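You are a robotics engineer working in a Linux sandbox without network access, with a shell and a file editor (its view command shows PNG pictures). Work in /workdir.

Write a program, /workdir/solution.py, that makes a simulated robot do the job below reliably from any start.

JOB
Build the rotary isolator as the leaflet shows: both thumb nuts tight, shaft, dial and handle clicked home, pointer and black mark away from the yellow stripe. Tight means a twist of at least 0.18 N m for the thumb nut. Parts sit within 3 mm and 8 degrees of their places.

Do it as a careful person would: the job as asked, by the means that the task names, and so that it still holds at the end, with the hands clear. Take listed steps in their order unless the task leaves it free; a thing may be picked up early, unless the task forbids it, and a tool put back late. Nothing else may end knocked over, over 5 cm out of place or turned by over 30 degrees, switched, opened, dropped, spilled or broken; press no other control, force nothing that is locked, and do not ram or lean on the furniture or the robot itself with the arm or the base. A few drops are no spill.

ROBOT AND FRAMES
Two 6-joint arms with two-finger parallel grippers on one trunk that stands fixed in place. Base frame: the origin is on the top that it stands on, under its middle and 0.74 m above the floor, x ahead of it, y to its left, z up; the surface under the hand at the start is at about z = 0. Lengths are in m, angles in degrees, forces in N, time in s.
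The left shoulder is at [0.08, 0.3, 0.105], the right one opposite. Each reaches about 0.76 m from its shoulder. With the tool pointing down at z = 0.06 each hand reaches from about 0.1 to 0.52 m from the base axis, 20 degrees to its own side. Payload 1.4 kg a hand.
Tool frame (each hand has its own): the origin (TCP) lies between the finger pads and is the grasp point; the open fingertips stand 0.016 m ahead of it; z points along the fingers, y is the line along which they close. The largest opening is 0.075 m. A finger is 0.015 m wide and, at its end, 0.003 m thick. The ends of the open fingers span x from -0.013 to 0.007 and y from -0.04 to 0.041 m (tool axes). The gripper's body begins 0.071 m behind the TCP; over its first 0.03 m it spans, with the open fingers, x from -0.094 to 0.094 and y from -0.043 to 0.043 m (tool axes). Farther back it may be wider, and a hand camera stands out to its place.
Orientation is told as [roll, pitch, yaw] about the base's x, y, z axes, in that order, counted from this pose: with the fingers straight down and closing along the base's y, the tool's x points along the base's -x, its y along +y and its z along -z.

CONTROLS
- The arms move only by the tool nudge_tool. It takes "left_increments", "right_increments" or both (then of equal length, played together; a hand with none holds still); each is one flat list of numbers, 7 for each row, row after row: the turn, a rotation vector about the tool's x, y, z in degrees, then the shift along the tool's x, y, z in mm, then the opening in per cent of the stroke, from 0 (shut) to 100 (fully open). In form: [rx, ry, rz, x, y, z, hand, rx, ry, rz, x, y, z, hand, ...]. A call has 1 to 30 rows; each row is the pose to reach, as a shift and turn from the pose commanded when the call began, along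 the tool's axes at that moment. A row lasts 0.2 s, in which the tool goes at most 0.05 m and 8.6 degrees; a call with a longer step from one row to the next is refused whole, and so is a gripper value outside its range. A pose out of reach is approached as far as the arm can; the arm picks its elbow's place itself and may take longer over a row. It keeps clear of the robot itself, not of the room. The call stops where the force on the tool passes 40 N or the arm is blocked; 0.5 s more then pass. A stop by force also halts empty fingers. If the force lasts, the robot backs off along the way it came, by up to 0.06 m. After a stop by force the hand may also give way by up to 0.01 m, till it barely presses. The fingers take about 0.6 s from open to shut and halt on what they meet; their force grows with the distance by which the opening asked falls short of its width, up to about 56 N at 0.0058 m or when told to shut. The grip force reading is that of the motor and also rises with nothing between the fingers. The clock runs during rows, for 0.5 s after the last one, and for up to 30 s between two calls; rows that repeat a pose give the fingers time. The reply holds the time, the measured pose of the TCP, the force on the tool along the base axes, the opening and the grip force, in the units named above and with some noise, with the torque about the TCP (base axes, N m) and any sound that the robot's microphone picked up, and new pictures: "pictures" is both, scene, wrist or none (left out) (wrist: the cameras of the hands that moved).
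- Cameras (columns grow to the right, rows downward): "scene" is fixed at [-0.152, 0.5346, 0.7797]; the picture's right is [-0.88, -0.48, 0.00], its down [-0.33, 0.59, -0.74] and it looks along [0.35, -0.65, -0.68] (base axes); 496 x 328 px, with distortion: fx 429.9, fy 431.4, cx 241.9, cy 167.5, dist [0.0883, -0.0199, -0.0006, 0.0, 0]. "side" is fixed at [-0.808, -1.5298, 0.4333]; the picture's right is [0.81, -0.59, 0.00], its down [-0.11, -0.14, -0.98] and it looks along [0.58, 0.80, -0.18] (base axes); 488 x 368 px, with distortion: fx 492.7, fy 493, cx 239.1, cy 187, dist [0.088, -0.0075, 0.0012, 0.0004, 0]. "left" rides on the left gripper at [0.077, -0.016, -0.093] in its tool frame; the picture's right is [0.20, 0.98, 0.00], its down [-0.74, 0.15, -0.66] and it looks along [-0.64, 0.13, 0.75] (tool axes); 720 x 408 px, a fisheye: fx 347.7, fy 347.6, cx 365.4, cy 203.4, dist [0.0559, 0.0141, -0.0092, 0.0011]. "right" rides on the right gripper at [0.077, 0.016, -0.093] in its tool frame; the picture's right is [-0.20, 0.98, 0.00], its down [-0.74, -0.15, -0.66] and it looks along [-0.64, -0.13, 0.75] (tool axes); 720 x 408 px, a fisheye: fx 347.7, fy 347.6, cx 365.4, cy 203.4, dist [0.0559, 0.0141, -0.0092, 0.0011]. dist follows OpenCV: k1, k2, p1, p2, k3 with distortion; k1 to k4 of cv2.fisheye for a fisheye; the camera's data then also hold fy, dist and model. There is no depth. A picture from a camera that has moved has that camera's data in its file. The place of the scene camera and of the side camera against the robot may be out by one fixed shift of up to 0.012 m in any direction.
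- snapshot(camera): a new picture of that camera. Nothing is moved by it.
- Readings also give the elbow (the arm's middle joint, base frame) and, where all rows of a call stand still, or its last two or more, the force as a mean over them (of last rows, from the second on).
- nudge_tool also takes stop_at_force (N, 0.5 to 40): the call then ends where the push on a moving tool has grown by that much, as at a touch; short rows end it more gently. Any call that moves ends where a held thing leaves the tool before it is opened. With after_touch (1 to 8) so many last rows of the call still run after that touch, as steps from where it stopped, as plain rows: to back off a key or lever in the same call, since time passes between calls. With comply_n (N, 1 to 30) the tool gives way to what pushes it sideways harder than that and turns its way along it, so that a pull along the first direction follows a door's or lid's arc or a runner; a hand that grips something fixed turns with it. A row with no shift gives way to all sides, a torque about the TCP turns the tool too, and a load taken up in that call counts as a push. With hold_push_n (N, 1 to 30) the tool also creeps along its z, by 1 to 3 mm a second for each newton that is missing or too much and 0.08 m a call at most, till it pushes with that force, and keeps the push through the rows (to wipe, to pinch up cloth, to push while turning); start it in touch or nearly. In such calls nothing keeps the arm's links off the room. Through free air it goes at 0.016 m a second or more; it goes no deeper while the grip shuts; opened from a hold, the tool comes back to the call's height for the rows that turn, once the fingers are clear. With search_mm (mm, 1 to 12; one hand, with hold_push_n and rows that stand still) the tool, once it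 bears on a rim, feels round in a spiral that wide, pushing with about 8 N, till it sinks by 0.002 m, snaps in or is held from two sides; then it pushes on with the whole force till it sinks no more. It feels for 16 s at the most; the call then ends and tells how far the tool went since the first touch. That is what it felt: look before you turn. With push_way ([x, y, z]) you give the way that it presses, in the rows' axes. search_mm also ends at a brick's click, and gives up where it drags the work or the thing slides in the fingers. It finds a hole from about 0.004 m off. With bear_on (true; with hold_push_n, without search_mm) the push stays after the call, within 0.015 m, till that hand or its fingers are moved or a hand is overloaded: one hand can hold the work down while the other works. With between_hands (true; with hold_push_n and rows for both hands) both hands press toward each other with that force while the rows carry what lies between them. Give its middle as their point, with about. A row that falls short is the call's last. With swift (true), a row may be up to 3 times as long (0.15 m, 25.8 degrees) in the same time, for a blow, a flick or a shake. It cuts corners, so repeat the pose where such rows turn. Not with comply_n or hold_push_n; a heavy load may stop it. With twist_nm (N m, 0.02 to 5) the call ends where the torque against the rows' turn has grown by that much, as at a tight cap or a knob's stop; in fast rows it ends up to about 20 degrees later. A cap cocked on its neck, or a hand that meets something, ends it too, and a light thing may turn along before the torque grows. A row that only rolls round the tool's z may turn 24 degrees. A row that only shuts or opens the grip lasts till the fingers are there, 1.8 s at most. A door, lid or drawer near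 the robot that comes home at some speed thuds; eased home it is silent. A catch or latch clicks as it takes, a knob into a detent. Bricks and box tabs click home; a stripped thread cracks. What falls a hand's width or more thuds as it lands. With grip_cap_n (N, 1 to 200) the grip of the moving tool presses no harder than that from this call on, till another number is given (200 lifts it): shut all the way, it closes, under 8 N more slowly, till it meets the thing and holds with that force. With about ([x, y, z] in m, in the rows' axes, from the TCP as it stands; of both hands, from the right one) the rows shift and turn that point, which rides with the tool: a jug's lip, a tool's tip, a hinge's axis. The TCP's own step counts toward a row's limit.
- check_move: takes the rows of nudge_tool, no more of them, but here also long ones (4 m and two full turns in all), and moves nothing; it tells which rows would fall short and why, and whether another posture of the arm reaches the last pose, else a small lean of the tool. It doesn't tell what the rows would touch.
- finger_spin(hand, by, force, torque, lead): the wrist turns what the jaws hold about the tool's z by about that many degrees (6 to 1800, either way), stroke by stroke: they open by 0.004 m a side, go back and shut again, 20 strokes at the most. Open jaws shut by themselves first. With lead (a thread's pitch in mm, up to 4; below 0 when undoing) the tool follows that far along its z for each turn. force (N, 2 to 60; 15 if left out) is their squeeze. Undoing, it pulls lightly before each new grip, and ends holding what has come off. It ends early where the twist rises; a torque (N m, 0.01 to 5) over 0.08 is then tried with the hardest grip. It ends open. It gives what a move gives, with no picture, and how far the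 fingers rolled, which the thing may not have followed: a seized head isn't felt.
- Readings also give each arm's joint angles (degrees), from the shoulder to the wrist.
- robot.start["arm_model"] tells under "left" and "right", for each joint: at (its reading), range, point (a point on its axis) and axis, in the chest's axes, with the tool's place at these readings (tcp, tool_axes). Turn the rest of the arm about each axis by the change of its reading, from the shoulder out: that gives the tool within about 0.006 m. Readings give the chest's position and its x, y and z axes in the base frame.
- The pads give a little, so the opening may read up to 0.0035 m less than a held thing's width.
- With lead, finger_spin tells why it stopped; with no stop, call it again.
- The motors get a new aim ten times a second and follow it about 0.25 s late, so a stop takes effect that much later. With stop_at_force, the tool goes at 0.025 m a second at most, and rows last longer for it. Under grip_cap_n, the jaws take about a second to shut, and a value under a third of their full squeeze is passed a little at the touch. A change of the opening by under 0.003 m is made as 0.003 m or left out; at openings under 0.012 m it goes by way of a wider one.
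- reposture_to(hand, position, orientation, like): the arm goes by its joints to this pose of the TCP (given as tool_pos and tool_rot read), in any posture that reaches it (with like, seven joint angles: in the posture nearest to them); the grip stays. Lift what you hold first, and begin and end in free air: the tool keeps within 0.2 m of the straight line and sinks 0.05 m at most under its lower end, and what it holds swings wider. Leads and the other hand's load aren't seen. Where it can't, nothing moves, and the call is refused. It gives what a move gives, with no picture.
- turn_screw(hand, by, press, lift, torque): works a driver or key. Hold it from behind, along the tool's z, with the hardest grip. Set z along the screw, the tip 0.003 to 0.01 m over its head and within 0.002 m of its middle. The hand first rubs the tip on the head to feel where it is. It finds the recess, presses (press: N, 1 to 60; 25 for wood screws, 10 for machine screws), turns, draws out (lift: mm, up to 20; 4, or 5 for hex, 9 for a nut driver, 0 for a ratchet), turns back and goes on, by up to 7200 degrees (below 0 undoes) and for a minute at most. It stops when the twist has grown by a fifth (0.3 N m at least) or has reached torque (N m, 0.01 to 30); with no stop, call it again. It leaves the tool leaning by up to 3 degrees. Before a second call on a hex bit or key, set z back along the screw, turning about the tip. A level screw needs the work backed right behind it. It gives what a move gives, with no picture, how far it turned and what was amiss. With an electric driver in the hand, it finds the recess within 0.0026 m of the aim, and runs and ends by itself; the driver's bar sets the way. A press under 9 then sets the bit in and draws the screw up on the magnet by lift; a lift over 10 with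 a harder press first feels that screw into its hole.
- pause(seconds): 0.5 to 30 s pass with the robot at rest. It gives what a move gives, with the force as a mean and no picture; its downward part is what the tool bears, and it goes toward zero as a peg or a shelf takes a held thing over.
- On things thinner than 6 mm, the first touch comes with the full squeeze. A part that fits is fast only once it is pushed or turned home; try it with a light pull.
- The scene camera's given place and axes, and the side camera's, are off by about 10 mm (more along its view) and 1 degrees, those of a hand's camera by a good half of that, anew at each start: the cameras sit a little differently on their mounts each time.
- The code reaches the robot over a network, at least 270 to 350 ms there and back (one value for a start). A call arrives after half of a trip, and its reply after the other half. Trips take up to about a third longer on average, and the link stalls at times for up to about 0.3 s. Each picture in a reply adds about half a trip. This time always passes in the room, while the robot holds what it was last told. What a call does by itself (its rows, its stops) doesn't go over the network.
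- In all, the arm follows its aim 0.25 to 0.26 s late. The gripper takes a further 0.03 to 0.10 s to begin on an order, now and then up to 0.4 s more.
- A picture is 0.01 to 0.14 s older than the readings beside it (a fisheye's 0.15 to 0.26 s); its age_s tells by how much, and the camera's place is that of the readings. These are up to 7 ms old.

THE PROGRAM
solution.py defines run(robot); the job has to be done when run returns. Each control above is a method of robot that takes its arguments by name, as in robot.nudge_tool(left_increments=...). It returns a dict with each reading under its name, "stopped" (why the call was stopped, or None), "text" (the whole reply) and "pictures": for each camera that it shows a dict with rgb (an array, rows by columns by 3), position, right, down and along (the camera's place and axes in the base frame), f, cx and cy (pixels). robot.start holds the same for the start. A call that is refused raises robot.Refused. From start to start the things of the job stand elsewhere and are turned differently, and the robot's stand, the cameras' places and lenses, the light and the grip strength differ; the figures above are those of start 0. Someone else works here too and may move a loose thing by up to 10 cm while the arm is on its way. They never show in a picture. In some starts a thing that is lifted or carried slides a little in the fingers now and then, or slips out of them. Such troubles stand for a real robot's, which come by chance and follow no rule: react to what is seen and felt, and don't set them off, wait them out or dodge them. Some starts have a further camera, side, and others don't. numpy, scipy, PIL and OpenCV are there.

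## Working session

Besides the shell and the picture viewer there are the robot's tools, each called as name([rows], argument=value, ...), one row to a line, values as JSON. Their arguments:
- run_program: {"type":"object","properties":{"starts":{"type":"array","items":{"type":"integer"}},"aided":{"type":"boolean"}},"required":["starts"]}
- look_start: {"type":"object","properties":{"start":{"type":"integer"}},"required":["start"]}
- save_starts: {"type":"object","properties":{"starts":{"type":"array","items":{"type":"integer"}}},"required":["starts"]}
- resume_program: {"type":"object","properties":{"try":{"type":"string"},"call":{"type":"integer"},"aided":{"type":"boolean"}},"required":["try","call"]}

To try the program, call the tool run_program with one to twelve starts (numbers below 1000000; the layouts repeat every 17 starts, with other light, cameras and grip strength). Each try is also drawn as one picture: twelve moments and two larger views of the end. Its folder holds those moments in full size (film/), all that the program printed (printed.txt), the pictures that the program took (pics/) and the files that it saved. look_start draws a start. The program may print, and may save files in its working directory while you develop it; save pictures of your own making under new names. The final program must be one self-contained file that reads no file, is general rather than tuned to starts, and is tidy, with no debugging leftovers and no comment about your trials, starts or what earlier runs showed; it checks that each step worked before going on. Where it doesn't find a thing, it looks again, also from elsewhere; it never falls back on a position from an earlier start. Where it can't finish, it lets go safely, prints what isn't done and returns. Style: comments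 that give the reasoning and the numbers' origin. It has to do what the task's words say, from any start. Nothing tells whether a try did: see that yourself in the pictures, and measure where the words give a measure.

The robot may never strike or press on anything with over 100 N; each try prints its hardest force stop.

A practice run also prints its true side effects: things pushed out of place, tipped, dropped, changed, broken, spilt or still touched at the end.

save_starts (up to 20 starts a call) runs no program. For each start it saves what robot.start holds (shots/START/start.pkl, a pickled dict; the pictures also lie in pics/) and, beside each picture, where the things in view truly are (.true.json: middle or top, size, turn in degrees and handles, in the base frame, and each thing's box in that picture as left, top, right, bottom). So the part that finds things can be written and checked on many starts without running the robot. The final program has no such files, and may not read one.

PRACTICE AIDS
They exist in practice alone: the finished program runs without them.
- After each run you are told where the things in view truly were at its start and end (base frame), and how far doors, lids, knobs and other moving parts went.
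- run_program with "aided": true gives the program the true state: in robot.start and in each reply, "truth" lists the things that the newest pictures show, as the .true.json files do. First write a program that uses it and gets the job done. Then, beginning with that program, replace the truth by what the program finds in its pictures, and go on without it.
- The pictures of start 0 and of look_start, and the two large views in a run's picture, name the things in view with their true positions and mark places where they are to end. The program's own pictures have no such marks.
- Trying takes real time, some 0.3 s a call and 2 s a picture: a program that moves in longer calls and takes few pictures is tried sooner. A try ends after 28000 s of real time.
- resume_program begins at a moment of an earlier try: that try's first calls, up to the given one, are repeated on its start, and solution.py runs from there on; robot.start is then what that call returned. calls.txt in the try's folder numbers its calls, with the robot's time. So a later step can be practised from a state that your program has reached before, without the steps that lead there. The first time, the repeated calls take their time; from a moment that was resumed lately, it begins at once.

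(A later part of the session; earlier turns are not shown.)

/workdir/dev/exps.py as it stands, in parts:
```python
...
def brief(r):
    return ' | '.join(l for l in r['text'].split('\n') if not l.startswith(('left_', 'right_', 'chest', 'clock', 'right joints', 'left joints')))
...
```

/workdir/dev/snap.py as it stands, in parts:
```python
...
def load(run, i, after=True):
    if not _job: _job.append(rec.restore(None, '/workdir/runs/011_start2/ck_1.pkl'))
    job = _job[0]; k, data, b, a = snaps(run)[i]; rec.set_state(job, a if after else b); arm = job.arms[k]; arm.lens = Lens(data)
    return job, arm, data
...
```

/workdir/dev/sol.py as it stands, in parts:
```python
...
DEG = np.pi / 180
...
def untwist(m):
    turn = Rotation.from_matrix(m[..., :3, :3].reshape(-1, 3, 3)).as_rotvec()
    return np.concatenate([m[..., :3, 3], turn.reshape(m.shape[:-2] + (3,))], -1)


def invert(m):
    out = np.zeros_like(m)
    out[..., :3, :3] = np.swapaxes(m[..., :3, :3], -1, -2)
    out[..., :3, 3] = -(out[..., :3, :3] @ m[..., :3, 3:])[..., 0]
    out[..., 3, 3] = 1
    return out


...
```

```bash
cd /workdir; grep -vE "^  [a-z ]+ [rl] m=|^PIC|^check|^settle|^back" runs/026_start2/dev.txt | sed 's/(\[0.29[0-9], -0.1[45][0-9], 0.042\], /B/; s/the torque grew by the.*\[(/TW [(/' | uniq | cut -c1-230 | head -150
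```

```text
fetch  nut ((0.0, 180, 0, 0, 0), np.float64(1.2))
shut  23.0 49.8
held  [ -0.23  -0.05  19.48  -0.88 179.93  -0.14]
held  [ -0.22  -0.06  19.47  -1.08 179.82  -0.12]
at  [ 0.09  0.11 18.91  0.23 -0.08 -0.2 ]
held  [ -0.25  -0.06  19.5   -1.67 179.83  -0.18]
sink  [-0.42 -0.15  0.15] [2.1 1.6 0.7] None
at  [-0.11  0.41  3.66 -0.05 -0.07  0.16]
sink  [-0.03 -0.24 -0.31] [ 0.8  0.  -0.4] None
at  [-0.18  0.03 -0.81 -0.05 -0.17  0.17]
fitted  True [-0.36  0.15 -0.68  0.24 -0.2  -3.74]
truth [([0.295, -0.111, 0.082], 113.0), B-90.0)]
free -300.0 -479.99999999999994
stroke 0 178 0.0 [ 3.  -2.3 24.3] [0.07 0.06 0.04] [ 0.12 -0.15  0.08] None [([0.295, -0.111, 0.082], -61.0), B-90.0)] 937.7 
truth [([0.295, -0.111, 0.082], 24.0), B-90.0)]
stroke 1 122 9.700000000000001 [ 0.2  1.8 15.9] [0.16 0.18 0.02] [ 0.1  -0.16 -0.04] stopped in row 11 (right hand): the force on the tool passed its limit at 45 N (the readings are from after the stop); the commanded pose is now 
truth [([0.295, -0.111, 0.082], 31.0), B-90.0)]
stroke 2 73 0.4 [ 1.3  2.8 14.1] [0.1  0.15 0.03] [ 0.24 -0.01 -0.08] stopped in row 6 (right hand): the force on the tool passed its limit at 43 N (the readings are from after the stop); the commanded pose is now the measured one
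truth [([0.295, -0.111, 0.082], 36.0), B-90.0)]
stroke 3 179 0.0 [ 4.1 -2.6 33.5] [0.28 0.01 0.02] [ 0.18 -0.25 -0.01] None [([0.295, -0.111, 0.082], -133.0), B-90.0)] 962.4 
truth [([0.295, -0.111, 0.082], 42.0), B-90.0)]
stroke 4 77 0.4 [-0.1  2.1 15.3] [0.   0.19 0.  ] [ 0.18 -0.03 -0.06] stopped in row 5 (right hand): the force on the tool passed its limit at 43 N (the readings are from after the stop); the commanded pose is now the measured one
truth [([0.295, -0.111, 0.082], 68.0), B-90.0)]
stroke 5 179 0.0 [ 2.7 -2.  28.8] [0.12 0.11 0.  ] [ 0.12 -0.22  0.  ] None [([0.295, -0.111, 0.082], -84.0), B-90.0)] 978.6 
truth [([0.295, -0.111, 0.082], 91.0), B-90.0)]
stroke 6 179 0.0 [ 3.7 -4.9 33.2] [0.23 0.04 0.07] [ 0.12 -0.33  0.02] None [([0.295, -0.111, 0.082], -50.0), B-90.0)] 987.2 
truth [([0.295, -0.111, 0.082], 13.0), B-90.0)]
stroke 7 178 25.0 [ 3.6  0.4 -0.7] [ 0.25 -0.12  0.02] [ 0.18 -0.04  0.04] None [([0.295, -0.109, 0.082], -165.0), B-93.0)] 997.0 
truth [([0.295, -0.109, 0.082], -158.0), B-93.0)]
stroke 8 179 24.6 [4.4 0.4 9.4] [-0.03 -0.01  0.06] [0.09 0.01 0.02] None [([0.295, -0.109, 0.081], 24.0), B-93.0)] 1006.1 
truth [([0.295, -0.109, 0.081], 30.0), B-93.0)]
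stroke 9 178 23.0 [ 3.7 -1.5  3.2] [ 0.02 -0.09 -0.05] [ 0.25 -0.02  0.08] None [([0.295, -0.109, 0.081], -142.0), B-93.0)] 1016.3 
truth [([0.295, -0.109, 0.081], -126.0), B-93.0)]
stroke 10 178 24.6 [1.6 0.1 4.8] [-0.02 -0.04  0.  ] [ 0.24 -0.23  0.05] None [([0.295, -0.109, 0.08], 55.0), B-93.0)] 1025.1 
truth [([0.295, -0.109, 0.08], 68.0), B-93.0)]
stroke 11 178 24.2 [ 3.6 -1.9  6.7] [-0.09  0.08 -0.07] [ 0.16 -0.14  0.02] None [([0.295, -0.108, 0.08], -108.0), B-93.0)] 1037.9 
truth [([0.295, -0.108, 0.08], -84.0), B-93.0)]
stroke 12 178 24.6 [ 3.1 -1.4  6.2] [-0.02 -0.02 -0.03] [ 0.18 -0.04  0.08] None [([0.295, -0.108, 0.079], 95.0), B-93.0)] 1050.0 
truth [([0.295, -0.108, 0.079], 111.0), B-93.0)]
stroke 13 179 24.6 [ 3.1 -2.1  9.4] [0.05 0.04 0.02] [ 0.23 -0.11  0.03] None [([0.295, -0.108, 0.079], -66.0), B-94.0)] 1062.5 
truth [([0.295, -0.108, 0.079], -57.0), B-94.0)]
stroke 14 178 23.0 [ 3.  -2.6  9.5] [-0.12 -0.05 -0.07] [ 0.31 -0.14  0.04] None [([0.295, -0.108, 0.078], 127.0), B-94.0)] 1075.7 
truth [([0.295, -0.108, 0.079], 159.0), B-94.0)]
stroke 15 179 23.0 [ 3.9 -1.7  6.6] [-0.04 -0.01 -0.05] [ 0.21 -0.04  0.05] None [([0.295, -0.108, 0.078], -11.0), B-94.0)] 1088.5 
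truth [([0.295, -0.108, 0.078], 0.0), B-94.0)]
stroke 16 178 23.0 [ 0.4 -1.2  4.7] [ 0.15 -0.18  0.04] [ 0.15 -0.16  0.08] None [([0.295, -0.108, 0.078], 175.0), B-94.0)] 1102.0 
truth [([0.295, -0.108, 0.078], -166.0), B-94.0)]
stroke 17 178 25.0 [ 3.1 -0.1  9.6] [-0.12 -0.07 -0.05] [ 0.08 -0.14  0.08] None [([0.295, -0.107, 0.077], 15.0), B-94.0)] 1114.9 
truth [([0.295, -0.107, 0.077], 49.0), B-94.0)]
stroke 18 178 24.2 [ 4.5 -1.  10.8] [-0.14  0.09  0.03] [0.06 0.01 0.01] None [([0.295, -0.107, 0.077], -132.0), B-94.0)] 1127.3 
truth [([0.295, -0.107, 0.077], -101.0), B-94.0)]
stroke 19 165 23.0 [-1.1 -1.1 -0.9] [-0.16  0.04 -0.05] [-0.01  0.07 -0.23] stopped in row 23 (right hand): TW [([0.295, -0.107, 0.076], 95.0), B-94.0)] 1142.5 
stops so far: 8, the hardest at 45 N | stopped in row 23 (right hand): the torque grew by the amount asked; the commanded pose is now the measured one
truth [([0.295, -0.107, 0.076], 95.0), B-94.0)]
CHECKPOINT z0 553
tight 0 -1.8 24.6 [ 0.7  4.3 15.4] [0.08 0.26 0.18] stops so far: 8, the hardest at 45 N [([0.295, -0.107, 0.076], 95.0), B-94.0)]
tight -8 -6.0 24.6 [ 0.   4.7 13.5] [ 0.08 -0.03 -0.21] stops so far: 8, the hardest at 45 N [([0.295, -0.107, 0.076], 98.0), B-94.0)]
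tight -16 -13.7 24.6 [-1.9  3.2 13.6] [ 0.12  0.02 -0.15] stops so far: 8, the hardest at 45 N [([0.295, -0.107, 0.076], 105.0), B-94.0)]
tight -24 -22.2 24.6 [-1.3  3.4 14.6] [ 0.07 -0.02 -0.1 ] stops so far: 8, the hardest at 45 N [([0.295, -0.107, 0.076], 113.0), B-94.0)]
tight -32 -30.0 24.6 [ 0.   3.1 14.3] [ 0.12 -0.13 -0.13] stops so far: 8, the hardest at 45 N [([0.295, -0.107, 0.076], 121.0), B-94.0)]
tight -40 -38.3 24.6 [-0.6  2.8 14.4] [ 0.13  0.06 -0.11] stops so far: 8, the hardest at 45 N [([0.295, -0.107, 0.076], 129.0), B-94.0)]
tight -36 -36.6 24.6 [-2.6 -0.2 12.8] [0.1  0.06 0.12] stops so far: 8, the hardest at 45 N [([0.295, -0.107, 0.076], 127.0), B-94.0)]
tight -32 -32.9 24.6 [-1.7  1.  10.2] [0.02 0.24 0.08] stops so far: 8, the hardest at 45 N [([0.295, -0.107, 0.076], 123.0), B-94.0)]
tight -28 -29.1 24.6 [-2.2  0.9 11.9] [-0.05  0.27  0.11] stops so far: 8, the hardest at 45 N [([0.295, -0.107, 0.076], 120.0), B-94.0)]
tight -24 -24.9 24.6 [-2.7  0.5 12.5] [0.11 0.09 0.13] stops so far: 8, the hardest at 45 N [([0.295, -0.107, 0.076], 115.0), B-94.0)]
tight -20 -21.3 24.6 [-1.7  1.1 10.7] [-0.05  0.27  0.13] stops so far: 8, the hardest at 45 N [([0.295, -0.107, 0.076], 112.0), B-94.0)]
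tight -16 -16.9 24.6 [-3.4  0.9  9.5] [-0.01  0.02  0.15] stops so far: 8, the hardest at 45 N [([0.295, -0.107, 0.076], 107.0), B-94.0)]
tight -12 -13.5 24.6 [-1.4  0.4 11.8] [0.03 0.25 0.2 ] stops so far: 8, the hardest at 45 N [([0.295, -0.107, 0.076], 104.0), B-94.0)]
tight -8 -9.4 24.6 [-3.1  1.3  9.4] [-0.03  0.08  0.15] stops so far: 8, the hardest at 45 N [([0.295, -0.107, 0.076], 100.0), B-94.0)]
tight -4 -5.7 24.6 [-2.6  3.2 11.8] [-0.01  0.13  0.23] stops so far: 8, the hardest at 45 N [([0.295, -0.107, 0.076], 96.0), B-94.0)]
tight 0 -1.9 24.6 [-2.1  2.1  9.9] [-0.03  0.03  0.22] stops so far: 8, the hardest at 45 N [([0.296, -0.107, 0.076], 92.0), B-94.0)]
tight 4 2.0 24.6 [-1.7  1.6  9.9] [0.01 0.01 0.27] stops so far: 8, the hardest at 45 N [([0.296, -0.107, 0.076], 88.0), B-94.0)]
tight 8 5.6 24.6 [-0.2  0.5  9.3] [0.04 0.2  0.29] stops so far: 8, the hardest at 45 N [([0.296, -0.107, 0.076], 85.0), B-94.0)]
tight 12 9.8 24.6 [-2.5  2.1  8.8] [-0.03 -0.07  0.34] stops so far: 8, the hardest at 45 N [([0.296, -0.107, 0.076], 81.0), B-94.0)]
tight 16 13.7 24.6 [-1.9  1.4 10.3] [-0.03  0.03  0.39] stops so far: 8, the hardest at 45 N [([0.296, -0.107, 0.076], 77.0), B-94.0)]
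tight 20 17.4 24.6 [-1.2  0.4 10.7] [0.03 0.   0.45] stops so far: 8, the hardest at 45 N [([0.296, -0.107, 0.076], 74.0), B-94.0)]
tight 24 20.7 24.6 [-0.4  0.8  9.7] [0.06 0.19 0.49] stops so far: 8, the hardest at 45 N [([0.296, -0.107, 0.076], 71.0), B-94.0)]
tight 28 25.6 25.0 [-1.3  0.5  9. ] [0.08 0.08 0.39] stops so far: 8, the hardest at 45 N [([0.296, -0.107, 0.076], 70.0), B-94.0)]
tight 32 29.8 24.6 [-0.6 -0.2  7.5] [0.06 0.05 0.34] stops so far: 8, the hardest at 45 N [([0.296, -0.107, 0.076], 70.0), B-94.0)]
tight 36 34.1 24.6 [-1.1  0.3  7.5] [0.1  0.06 0.26] stops so far: 8, the hardest at 45 N [([0.296, -0.107, 0.076], 70.0), B-94.0)]
tight 40 38.7 24.2 [ 0.5 -0.7  7.6] [0.08 0.11 0.14] stops so far: 8, the hardest at 45 N [([0.296, -0.107, 0.076], 69.0), B-94.0)]
CHECKPOINT 12 583
fetch  nut ((0.0, 90, 0, 0, 0), np.float64(1.2))
shut  23.8 49.8
held  [ -0.46  -0.17  19.08 127.32 127.     0.15]
held  [ -0.34  -0.16  18.93 127.5  126.87   0.21]
at  [-0.79  0.45 18.92  0.16  0.2  -0.24]
held  [ -0.27  -0.14  18.84 127.61 126.79   0.23]
sink  [-0.2  -0.16  1.35] [0.2 1.1 0.8] None
sink  [-0.09 -0.09 -0.35] [0.2 0.4 1.4] None
at  [ 0.05  0.05  3.16 -0.12  0.1  -0.4 ]
sink  [0.1  0.96 0.23] [0.  0.5 1.8] None
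at  [-0.16 -1.09 -0.27 -0.42  0.2  -0.28]
fitted  True [ 0.13  0.64 -1.07 -0.38  0.3   2.6 ]
truth [([0.296, -0.107, 0.076], 70.0), ([0.29, -0.183, 0.082], -119.0), B-94.0)]
free -59.99999999999999 -180.0
stroke 0 119 24.2 [ 0.8 -2.6  9.8] [-0.03 -0.03  0.06] [-0.01 -0.12  0.07] None [([0.296, -0.107, 0.076], 70.0), ([0.29, -0.183, 0.082], 120.0), B-94.0)] 1255.0 
truth [([0.296, -0.107, 0.076], 70.0), ([0.29, -0.183, 0.082], 126.0), B-94.0)]
stroke 1 118 24.2 [ 1.5 -0.4  2.4] [ 0.06  0.04 -0.03] [ 0.06 -0.25  0.09] None [([0.295, -0.108, 0.076], 70.0), ([0.29, -0.183, 0.082], 10.0), B-94.0)] 1263.6 
truth [([0.295, -0.108, 0.076], 70.0), ([0.29, -0.183, 0.082], 10.0), B-94.0)]
stroke 2 118 23.0 [ 0.  -0.4 12.2] [ 0.05  0.01 -0.05] [-0.09 -0.28  0.1 ] None [([0.295, -0.108, 0.076], 70.0), ([0.29, -0.183, 0.081], -113.0), B-94.0)] 1270.9 
truth [([0.295, -0.108, 0.076], 70.0), ([0.29, -0.183, 0.081], -114.0), B-94.0)]
stroke 3 118 24.6 [ 1.2 -0.1  5.7] [-0.05 -0.07 -0.03] [ 0.05 -0.3   0.04] None [([0.295, -0.108, 0.076], 70.0), ([0.291, -0.183, 0.081], 127.0), B-94.0)] 1279.2 
truth [([0.295, -0.108, 0.076], 70.0), ([0.29, -0.183, 0.081], 133.0), B-94.0)]
stroke 4 118 23.0 [-0.3 -0.1 11.7] [0.03 0.01 0.  ] [ 0.01 -0.28  0.07] None [([0.295, -0.108, 0.076], 70.0), ([0.291, -0.184, 0.081], 22.0), B-94.0)] 1286.7 
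truth [([0.295, -0.108, 0.076], 70.0), ([0.291, -0.184, 0.081], 26.0), B-94.0)]
stroke 5 118 25.0 [ 0.2 -1.1  6. ] [-0.02 -0.03  0.  ] [ 0.08 -0.28  0.05] None [([0.295, -0.108, 0.076], 70.0), ([0.291, -0.184, 0.08], -91.0), B-94.0)] 1295.2 
truth [([0.295, -0.108, 0.076], 70.0), ([0.291, -0.184, 0.08], -90.0), B-94.0)]
stroke 6 117 23.0 [-0.3 -0.3  4.3] [ 0.02 -0.01 -0.04] [-0.02 -0.31  0.04] None [([0.295, -0.108, 0.076], 70.0), ([0.291, -0.184, 0.08], 158.0), B-94.0)] 1302.7 
truth [([0.295, -0.108, 0.076], 70.0), ([0.291, -0.184, 0.08], 166.0), B-94.0)]
stroke 7 119 24.6 [-0.7 -0.3  7.6] [0.06 0.   0.01] [-0.01 -0.27  0.06] None [([0.295, -0.108, 0.076], 70.0), ([0.291, -0.184, 0.08], 48.0), B-94.0)] 1310.9 
truth [([0.295, -0.108, 0.076], 70.0), ([0.291, -0.184, 0.08], 48.0), B-94.0)]
stroke 8 118 23.0 [ 1.1 -1.1  6.4] [-0.01 -0.08 -0.06] [-0.06 -0.26  0.06] None [([0.295, -0.108, 0.076], 70.0), ([0.291, -0.184, 0.079], -68.0), B-93.0)] 1318.8 
truth [([0.295, -0.108, 0.076], 70.0), ([0.291, -0.184, 0.08], -68.0), B-93.0)]
stroke 9 118 24.6 [ 0.4 -1.2  7.2] [-0.06  0.   -0.04] [-0.06 -0.25  0.04] None [([0.295, -0.108, 0.076], 70.0), ([0.291, -0.184, 0.079], 174.0), B-93.0)] 1327.0 
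truth [([0.295, -0.108, 0.076], 70.0), ([0.291, -0.184, 0.079], 178.0), B-93.0)]
stroke 10 118 23.0 [-0.5 -0.2  8.9] [0.05 0.05 0.01] [-0.05 -0.22  0.08] None [([0.295, -0.108, 0.076], 70.0), ([0.291, -0.184, 0.079], 67.0), B-93.0)] 1334.8 
truth [([0.295, -0.108, 0.076], 70.0), ([0.291, -0.184, 0.079], 73.0), B-93.0)]
stroke 11 118 25.0 [ 0.  -1.4  6.9] [ 0.14  0.04 -0.06] [ 0.05 -0.32  0.1 ] None [([0.295, -0.108, 0.076], 70.0), ([0.291, -0.184, 0.079], -45.0), B-93.0)] 1344.5 
truth [([0.295, -0.108, 0.076], 70.0), ([0.291, -0.184, 0.079], -45.0), B-93.0)]
stroke 12 118 23.0 [ 0.2 -0.9  6.6] [-0.01  0.12 -0.04] [ 0.01 -0.31  0.06] None [([0.295, -0.109, 0.076], 71.0), ([0.291, -0.184, 0.078], -158.0), B-93.0)] 1354.5 
truth [([0.295, -0.109, 0.076], 71.0), ([0.291, -0.184, 0.078], -160.0), B-93.0)]
stroke 13 118 24.6 [-0.7 -1.9  7.3] [ 0.12  0.07 -0.02] [ 0.01 -0.27  0.08] None [([0.295, -0.109, 0.076], 71.0), ([0.291, -0.185, 0.078], 81.0), B-93.0)] 1364.2 
truth [([0.295, -0.109, 0.076], 71.0), ([0.291, -0.185, 0.078], 81.0), B-93.0)]
stroke 14 119 24.6 [ 0.9 -2.3  9.6] [-0.09  0.01 -0.04] [ 0.09 -0.22  0.03] None [([0.295, -0.109, 0.076], 71.0), ([0.291, -0.185, 0.078], -37.0), B-93.0)] 1374.2 
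truth [([0.295, -0.109, 0.076], 71.0), ([0.291, -0.185, 0.078], -24.0), B-93.0)]
stroke 15 118 24.6 [ 0.1 -1.9 12.7] [ 0.12 -0.02 -0.03] [ 0.   -0.2   0.08] None [([0.295, -0.109, 0.076], 71.0), ([0.291, -0.185, 0.077], -143.0), B-93.0)] 1384.0 
truth [([0.295, -0.109, 0.076], 71.0), ([0.291, -0.185, 0.077], -131.0), B-93.0)]
stroke 16 118 23.0 [ 1.6 -1.9  6. ] [ 0.16  0.15 -0.06] [ 0.1  -0.26  0.03] None [([0.295, -0.109, 0.076], 71.0), ([0.291, -0.185, 0.077], 112.0), B-93.0)] 1393.7 
truth [([0.295, -0.109, 0.076], 71.0), ([0.291, -0.185, 0.077], 113.0), B-93.0)]
stroke 17 118 24.6 [ 0.6 -0.9  8.7] [ 0.03  0.03 -0.06] [-0.06 -0.23  0.04] None [([0.295, -0.109, 0.076], 71.0), ([0.291, -0.185, 0.077], -5.0), B-93.0)] 1404.0 
truth [([0.295, -0.109, 0.076], 71.0), ([0.291, -0.185, 0.077], 7.0), B-93.0)]
stroke 18 118 23.0 [-1.  -2.5 10.2] [ 0.   -0.02  0.  ] [-0.06 -0.13  0.11] None [([0.295, -0.109, 0.076], 71.0), ([0.291, -0.185, 0.076], -112.0), B-93.0)] 1414.2 
truth [([0.295, -0.109, 0.076], 71.0), ([0.291, -0.185, 0.076], -112.0), B-93.0)]
stroke 19 23 24.6 [-0.6  1.3  2.1] [ 0.07 -0.02 -0.05] [-0.12  0.01 -0.14] stopped in row 5 (right hand): TW [([0.295, -0.109, 0.076], 71.0), ([0.291, -0.185, 0.076], -136.0), B-93.0)] 1421.5 
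stops so far: 8, the hardest at 45 N | stopped in row 5 (right hand): the torque grew by the amount asked; the commanded pose is now the measured one
truth [([0.295, -0.109, 0.076], 71.0), ([0.291, -0.185, 0.076], -136.0), B-93.0)]
CHECKPOINT z1 666
spin 1437.1 38.199999999999996 stops so far: 8, the hardest at 45 N | fingers rolled: 30.0 | strokes: 2
truth [([0.295, -0.109, 0.076], 71.0), ([0.291, -0.185, 0.076], -138.0), B-93.0)]
CHECKPOINT 13 669
fetch  dial ((0.0, 0, 0, 0, 0), np.float64(1.3))
shut  55.4 50.0
held  [ -0.11  -0.04  29.45 179.96   0.51  -1.16]
held  [  -0.19   -0.08   29.54 -180.01   -0.43    0.8 ]
at  [-0.2  -0.29 47.92  0.18  0.39  0.01]
held  [  -0.23   -0.09   29.59 -179.97   -0.37    0.66]
sink  [0.9  0.67 1.04] [1.9 0.6 0.5] None
sink  [ 0.47 -0.13 -1.78] [3.2 1.6 1.3] None
at  [ 0.12  0.44 29.72 -0.05  0.01 -0.14]
```

View /workdir/runs/026_start2/film.png

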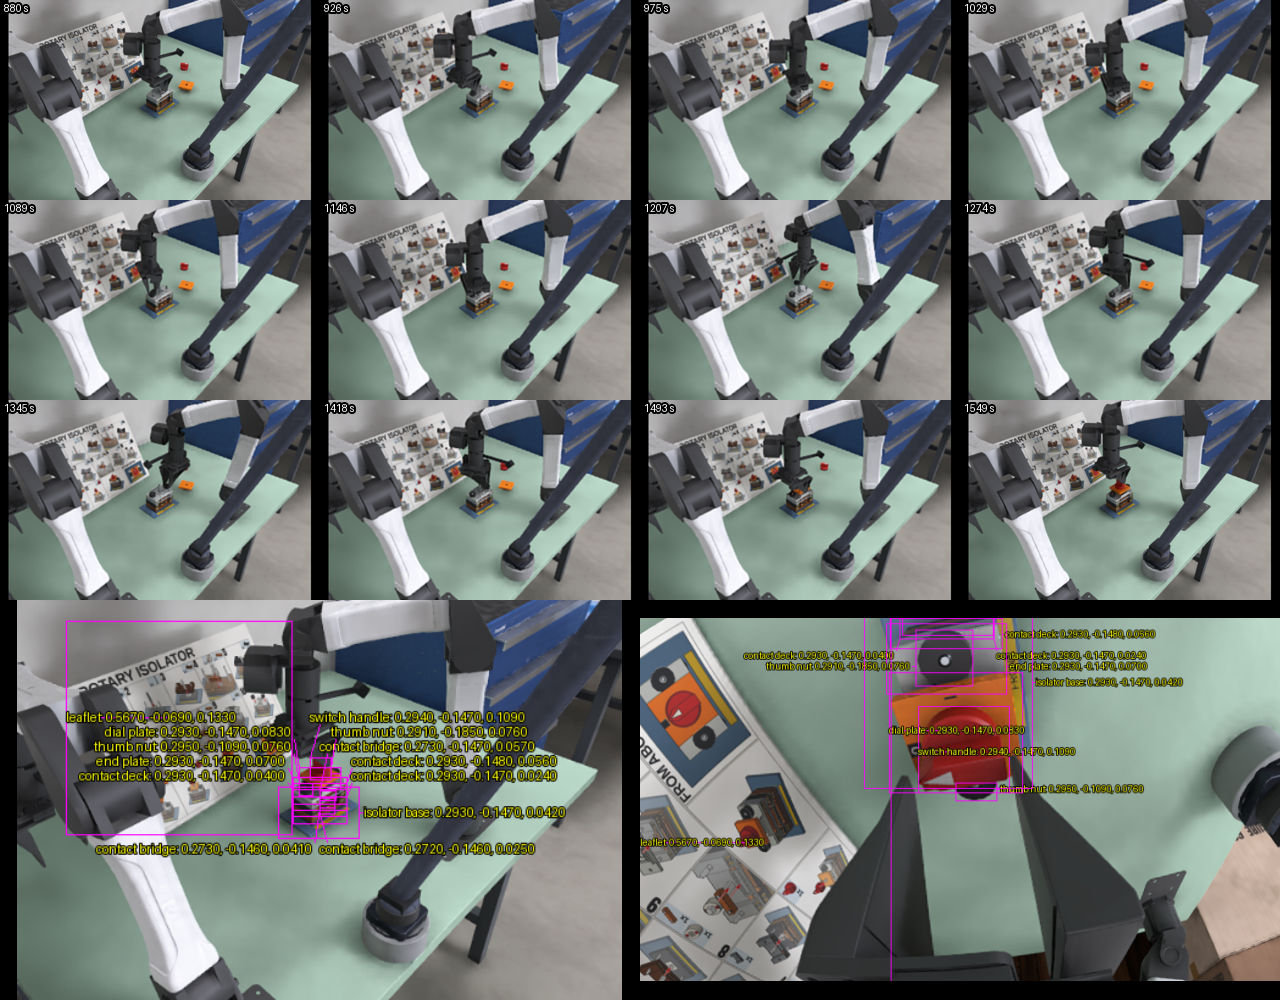

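```bash
cd /workdir; grep -vE "^  [a-z ]+ [rl] m=|^PIC|^check|^settle|^back" runs/026_start2/dev.txt | uniq | cut -c1-200 | tail -38; grep -E "^back" runs/026_start2/dev.txt | head -12;  grep -n -A28 "^free -300" runs/026_start2/dev.txt | cut -c1-150
```

```text
fetch  dial ((0.0, 0, 0, 0, 0), np.float64(1.3))
shut  55.4 50.0
held  [ -0.11  -0.04  29.45 179.96   0.51  -1.16]
held  [  -0.19   -0.08   29.54 -180.01   -0.43    0.8 ]
at  [-0.2  -0.29 47.92  0.18  0.39  0.01]
held  [  -0.23   -0.09   29.59 -179.97   -0.37    0.66]
sink  [0.9  0.67 1.04] [1.9 0.6 0.5] None
sink  [ 0.47 -0.13 -1.78] [3.2 1.6 1.3] None
at  [ 0.12  0.44 29.72 -0.05  0.01 -0.14]
held  [  -0.26   -0.11   29.62 -179.94   -0.4     0.58]
sink  [0.28 0.19 0.96] [0.6 1.7 1.4] None
at  [-0.24  0.38  2.16  0.18  0.11  0.07]
sink  [-0.16 -0.26  0.9 ] [1.4 2.  3.2] None
at  [ 0.15 -0.12  0.4   0.08  0.21 -0.03]
press  3 [-0.44  0.16 -0.41] [2.9 2.2 8.5] stops so far: 8, the hardest at 45 N
press  5 [-0.3  -0.14 -0.78] [ 1.6  2.6 11.5] stops so far: 8, the hardest at 45 N
press  7 [-0.28 -0.34 -1.14] [ 0.4  3.1 17.2] stops so far: 8, the hardest at 45 N
press  9 [-0.32 -0.09 -2.11] [ 0.6  2.  17.4] heard: snap | stops so far: 8, the hardest at 45 N
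fitted  True [-0.06 -0.1  -0.26  0.23 -0.01  0.4 ]
CHECKPOINT 14 705
fetch  handle ((0.0, 0, 0, 0, 0), np.float64(2.5))
shut  37.8 49.8
held  [   1.03    0.19   19.02 -179.89   -0.36    1.39]
held  [   1.09    0.22   19.02 -179.92   -0.16    1.62]
at  [-0.3   0.46 23.07  0.05 -0.04  0.34]
held  [   1.14    0.23   19.01 -179.92   -0.11    1.74]
sink  [0.19 0.05 1.02] [1.8 1.1 1.6] None
sink  [-0.09 -0.13 -1.01] [1.9 2.2 1.2] None
at  [ 0.15 -0.11  6.49 -0.05 -0.07 -0.05]
sink  [ 0.29 -0.41  1.9 ] [1.1 1.1 0.6] None
sink  [-0.21 -0.55  1.13] [2.2 1.8 7. ] None
at  [ 0.54 -0.17  0.62  0.15  0.04 -0.03]
press  3 [-0.1  -0.21 -0.07] [1.5 3.  8.8] stops so far: 8, the hardest at 45 N
press  5 [-0.08 -0.31 -0.34] [1.1 2.9 9.1] stops so far: 8, the hardest at 45 N
press  7 [ 0.1  -0.44 -1.  ] [ 1.6  1.2 14.7] stops so far: 8, the hardest at 45 N
press  9 [ 0.1  -0.37 -2.  ] [ 1.8  3.  18.2] heard: snap | stops so far: 8, the hardest at 45 N
fitted  True [ 0.23 -0.07  0.15  0.26 -0.88 -0.19]
CHECKPOINT 15 733
back  True [-37.96   0.04  74.03] [ 7.55 14.2  -7.22] [ 285.02 -123.06] -86.28
back  True [-37.96   0.06  73.41] [ 7.77 17.14 -6.92] [ 285.67 -123.89] -86.19
back  True [-37.96   0.08  73.04] [ 8.21 17.68 -7.16] [ 284.6  -124.69] -86.14
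back  True [-37.99   0.08  72.71] [ 7.81 14.69 -7.4 ] [ 284.29 -125.16] -85.85
back  True [-38.02   0.03  73.24] [ 9.4  -6.41 -7.25] [ 284.22 -126.65] -85.83
back  True [-38.02   0.01  72.87] [ 9.38 17.14 -7.53] [ 284.22 -124.24] -86.12
back  False [-38.02   0.01  72.37] [-0.64  2.22  6.38] [ 285.29 -123.42] -86.12
back  False [-38.02   0.01  71.88] [1.42 1.13 0.21] [ 283.83 -121.5 ] -88.73
back  True [-37.94  -0.1   72.09] [0.45 2.34 4.2 ] [ 284.09 -120.3 ] -87.65
back  True [-37.83  -0.15  71.65] [-0.37 -0.69 -0.85] [ 283.14 -120.04] -87.87
back  True [-37.78  -0.17  71.06] [1.48 0.55 0.86] [ 282.43 -119.43] -88.1
back  True [-37.72  -0.16  70.36] [-0.53 -0.45 -0.69] [ 282.73 -119.95] -88.42
54:free -300.0 -479.99999999999994
55-PIC 7
56-  end plate      r m=0.77 e=0.75 b=0.85 k=0.68 n=309 r=168 1.09 0.75
57-  shaft          r m=0.64 e=0.63 b=0.70 k=0.56 n=70 r=219 4.34 0.31
58-  nut            r m=0.85 e=0.81 b=0.98 k=0.78 n=117 r=166 2.37 1.0
59-PIC 8
60-  base           r m=0.70 e=0.61 b=0.87 k=0.70 n=58 r=205 1.65 0.21
61-  end plate      r m=0.75 e=0.72 b=0.84 k=0.67 n=313 r=145 2.53 0.74
62-  shaft          r m=0.58 e=0.57 b=0.65 k=0.52 n=70 r=195 1.69 0.31
63-  nut            r m=0.85 e=0.81 b=0.96 k=0.77 n=106 r=145 2.47 0.91
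64-stroke 0 178 0.0 [ 3.  -2.3 24.3] [0.07 0.06 0.04] [ 0.12 -0.15  0.08] None [([0.295, -0.111, 0.082], -61.0), ([0.295, -0.149, 0.042], -90.0)] 937.
65-PIC 9
66-  base           r m=0.78 e=0.77 b=0.86 k=0.69 n=56 r=209 4.06 0.26
67-  end plate      r m=0.74 e=0.71 b=0.84 k=0.67 n=336 r=149 2.44 0.77
68-  shaft          r m=0.69 e=0.66 b=0.78 k=0.63 n=70 r=200 1.54 0.31
69-  nut            r m=0.87 e=0.86 b=0.96 k=0.77 n=73 r=152 0.62 0.62
70-back  True [-37.96   0.04  74.03] [ 7.55 14.2  -7.22] [ 285.02 -123.06] -86.28
71-truth [([0.295, -0.111, 0.082], 24.0), ([0.295, -0.149, 0.042], -90.0)]
72-stroke 1 122 9.700000000000001 [ 0.2  1.8 15.9] [0.16 0.18 0.02] [ 0.1  -0.16 -0.04] stopped in row 11 (right hand): the force on the tool passed i
73-PIC 10
74-  base           r m=0.68 e=0.59 b=0.83 k=0.67 n=66 r=207 0.79 0.28
75-  end plate      r m=0.74 e=0.72 b=0.82 k=0.66 n=337 r=150 30.56 0.79
76-  shaft          r m=0.63 e=0.57 b=0.75 k=0.60 n=70 r=200 2.5 0.31
77-  nut            r m=0.85 e=0.82 b=0.96 k=0.76 n=78 r=152 3.52 0.68
78-back  True [-37.96   0.06  73.41] [ 7.77 17.14 -6.92] [ 285.67 -123.89] -86.19
79-truth [([0.295, -0.111, 0.082], 31.0), ([0.295, -0.149, 0.042], -90.0)]
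80-stroke 2 73 0.4 [ 1.3  2.8 14.1] [0.1  0.15 0.03] [ 0.24 -0.01 -0.08] stopped in row 6 (right hand): the force on the tool passed its limit at 43 N
81-PIC 11
82-  base           r m=0.72 e=0.65 b=0.85 k=0.68 n=59 r=208 1.85 0.29
```

```bash
cd /workdir/dev; cat > t23.py <<'EOF'
import pickle, sys, rec, numpy as np
L = pickle.load(open(f'/workdir/runs/{sys.argv[1]}/log.pkl','rb'))
a,b = int(sys.argv[2]), int(sys.argv[3])
for i,(n,k,o) in enumerate(L):
    if a<=i<b:
        inc = np.array(k.get('right_increments', k.get('left_increments', [0]*7))).reshape(-1,7)
        print(i, n, len(inc), inc[-1].round(1), {x:v for x,v in k.items() if 'incr' not in x}, o.get('clock'), np.round(o.get('right_joint angles',0),1), np.round(np.array(o.get('right_tool_pos',0))*1000,1), o.get('right_width'), o.get('right_contact_force'), rec.brief(o['text'])[:230])
EOF
python t23.py 026_start2 22 34; python t23.py 024_start2 22 29
```

```text
22 nudge_tool 8 [ 0.4 -0.  -0.  -2.9 -1.5 30.4 44. ] {'pictures': 'wrist'} 932.6 [  46.9    5.5    0.   102.9   74.1   94.  -106.9] [ 303.2 -118.3  110.1] 0.0331 [-1.3, 0.6, 13.2] 
23 nudge_tool 3 [ 0.4 -0.6  0.3  0.4 -5.3  6.1  0. ] {} 934.5 [  46.9    5.7    0.   102.7   73.5   94.2 -106.9] [ 306.3 -116.2  110.2] 0.0 [-2.9, -1.6, 7.0] stops so far: 1, the hardest at 40 N | stopped in row 3 (right hand): the force on the tool passed its limit at 40 N (the readings are from after the stop); the commanded pose is now the measured one
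24 nudge_tool 10 [ -3.    1.7 180.   -5.9   3.9  14.9   0. ] {'swift': True, 'twist_nm': 0.15, 'pictures': 'wrist'} 937.7 [31.8 13.1  0.  95.2 73.7 91.8 56.6] [ 297.2 -115.8  101.5] 0.0 [3.0, -2.3, 24.3] stops so far: 1, the hardest at 40 N
25 nudge_tool 14 [   1.5   -1.6 -179.9   -3.9    5.9   -8.3   44. ] {'swift': True, 'pictures': 'wrist'} 941.8 [  46.8    6.     0.   102.9   75.2   96.6 -103.6] [ 304.9 -128.5  110.5] 0.0328 [-3.8, -1.7, 20.2] stops so far: 1, the hardest at 40 N
26 nudge_tool 3 [  2.2  -2.9  -3.3  -8.9 -14.9   7.6   0. ] {} 943.8 [  47.     6.8    0.   102.7   73.5   95.6 -107.7] [ 308.9 -117.6  105.9] 0.0 [-2.5, -4.2, 25.8] stops so far: 1, the hardest at 40 N
27 nudge_tool 13 [ -4.2  -0.8 181.  -10.2   2.7  11.4   0. ] {'swift': True, 'twist_nm': 0.15, 'pictures': 'wrist'} 946.9 [37.9 18.2  0.  88.1 77.1 90.3  6. ] [ 291.8 -114.6  107.5] 0.0097 [0.2, 1.8, 15.9] stops so far: 2, the hardest at 45 N | stopped in row 11 (right hand): the force on the tool passed its limit at 45 N (the readings are from after the stop); the commanded pose is now the measured one
28 nudge_tool 11 [   3.9    2.1 -121.7  -12.5   -5.     4.7   44. ] {'swift': True, 'pictures': 'wrist'} 950.3 [  46.6    5.7    0.   103.9   75.5   97.  -108. ] [ 304.1 -132.   107.8] 0.0331 [-5.1, -2.5, 25.2] stops so far: 2, the hardest at 45 N
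29 nudge_tool 3 [  3.5  -3.5   1.4  -8.4 -19.2   6.    0. ] {} 952.2 [  46.7    7.2    0.   102.6   74.2   95.6 -107.8] [ 308.  -120.9  104.4] 0.0 [-3.6, -3.5, 28.9] stops so far: 2, the hardest at 45 N
30 nudge_tool 10 [ -3.   -2.6 180.7 -10.   -0.3  12.1   0. ] {'swift': True, 'twist_nm': 0.15, 'pictures': 'wrist'} 954.5 [ 43.3  16.2   0.   90.4  77.2  93.  -38. ] [ 299.5 -123.9  110.3] 0.0004 [1.3, 2.8, 14.1] stops so far: 3, the hardest at 45 N | stopped in row 6 (right hand): the force on the tool passed its limit at 43 N (the readings are from after the stop); the commanded pose is now the measured one
31 nudge_tool 8 [  1.4  -0.3 -72.6 -12.3  -4.1   9.4  44. ] {'swift': True, 'pictures': 'wrist'} 957.2 [  46.5    6.2    0.   103.6   76.    96.8 -106.8] [ 303.1 -133.4  106.7] 0.0328 [-3.5, -1.8, 25.4] stops so far: 3, the hardest at 45 N
32 nudge_tool 3 [  3.8  -3.3  -0.6  -9.6 -19.4   6.9   0. ] {} 959.0 [  46.5    5.9    0.   102.9   75.1   96.5 -106.9] [ 307.1 -127.5  111. ] 0.0257 [-1.4, -0.1, 12.3] heard: pop | stops so far: 4, the hardest at 45 N | stopped in row 3 (right hand): the force on the tool passed its limit at 40 N (the readings are from after the stop); the commanded pose is now the measured one
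33 nudge_tool 13 [ -4.5  -2.9 179.5 -13.7  -6.   19.2   0. ] {'swift': True, 'twist_nm': 0.15, 'pictures': 'wrist'} 962.4 [32.3 12.1  0.  97.5 72.8 91.  57.8] [ 289.3 -114.5   97.7] 0.0 [4.1, -2.6, 33.5] heard: snap | stops so far: 4, the hardest at 45 N
22 nudge_tool 4 [-0.  -0.2  0.1  0.7  0.1  0.5 39.7] {} 927.6 [ 44.3  15.2   0.   93.6  73.2  93.1 -49.4] [ 306.7 -118.4  100.6] 0.0293 [-1.5, -0.4, 1.0] 
23 nudge_tool 5 [ -0.    0.   -0.    2.   -0.4 -21.9  39.7] {'pictures': 'wrist'} 929.4 [ 44.1  15.1   0.   89.3  77.4  93.1 -49.5] [ 308.1 -118.   119.7] 0.0293 [-1.0, 1.1, -1.9] 
24 nudge_tool 3 [ 0.   0.2 -0.2 -0.2  1.1 -0.9 39.7] {'pictures': 'wrist'} 931.1 [ 44.5  14.8   0.   89.3  77.6  93.1 -49.5] [ 306.9 -117.4  121.2] 0.0293 [0.7, 0.5, 0.3] 
25 nudge_tool 11 [ -0.4   0.4 -59.5  -1.7   0.6 -13.4  44. ] {'pictures': 'wrist'} 935.0 [  46.9    6.2    0.    96.4   79.8   93.4 -105.8] [ 305.1 -114.6  134.9] 0.0331 [0.8, 1.1, -0.4] 
26 nudge_tool 8 [ 0.2  0.1 -0.8 -0.5 -2.7 30.1 44. ] {'pictures': 'wrist'} 937.7 [  46.5    5.8    0.   102.4   74.5   93.4 -107.1] [ 304.3 -118.1  110.4] 0.0331 [-1.0, 1.5, 11.5] 
27 nudge_tool 18 [ -1.5   0.9 180.1  -6.    1.3  14.3   0. ] {'swift': True, 'twist_nm': 0.1, 'grip_cap_n': 25} 944.0 [32.3 14.1  0.  95.6 73.1 93.  56.6] [ 297.7 -116.4   94.4] 0.0234 [1.9, -0.3, 8.7] 
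28 nudge_tool 14 [   1.7   -1.6 -179.9   -6.7    6.    -7.8   44. ] {'swift': True, 'pictures': 'wrist'} 948.1 [  46.5    7.2    0.   103.6   71.5   93.7 -106.8] [ 309.2 -114.    98.5] 0.0335 [1.4, 3.0, 0.6] 
```

```bash
cd /workdir/dev; python snap.py 026_start2 7,8,9,10 200,60,520,330 2.2; cat mont.py | head -20; python - <<'EOF'
import snap,rec
from sol import *
for i in (6,7,8,9):
    job,arm,data=snap.load('026_start2',i)
    nut=[t for t in job.things if t.kind=='nut' and t.parent is job.base][0]
    print(i, untwist(invert(arm.tool)@nut.world)[:3], arm.opening, arm.q/DEG, arm.mount[:3,3])
EOF
```

```text
77
import pickle, sys, cv2, numpy as np
def pics(run, tag=None):
    L = pickle.load(open(f'/workdir/runs/{run}/log.pkl','rb'))
    return [(i, l, c, p) for i, l in enumerate(L) for c, p in (l.get('pictures') or {}).items() if tag is None or l['tag'] in tag]
def grid(ims, cols, out='/workdir/v/a.png'):
    h = max(i.shape[0] for i in ims); w = max(i.shape[1] for i in ims)
    ims = [np.pad(i, ((0,h-i.shape[0]),(0,w-i.shape[1]),(0,0))) for i in ims]
    while len(ims) % cols: ims.append(np.zeros_like(ims[0]))
    cv2.imwrite(out, np.vstack([np.hstack(ims[r:r+cols]) for r in range(0, len(ims), cols)])[..., ::-1])
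if __name__ == '__main__':
    P = pics(sys.argv[1], sys.argv[2].split(','))
    grid([p['rgb'][::-1, ::-1] for _, _, _, p in P], 2)
6 [ 0.51  0.56 40.8 ] 29.3 [ 44.82  15.2   88.62  78.17  93.43 -49.84] [ 76.78  17.43 -90.76]
7 [-1.    0.46 53.96] 33.099999999999994 [  46.71    6.54   95.96   79.97   93.57 -106.93] [ 76.79  17.42 -90.76]
8 [-0.06 -5.25 29.77] 33.099999999999994 [  46.97    5.49  102.97   74.09   94.01 -106.84] [ 76.79  17.43 -90.77]
9 [-10.18 -14.93  29.66] 32.800000000000004 [  46.89    6.04  102.91   75.11   96.54 -103.51] [ 76.78  17.43 -90.77]
```

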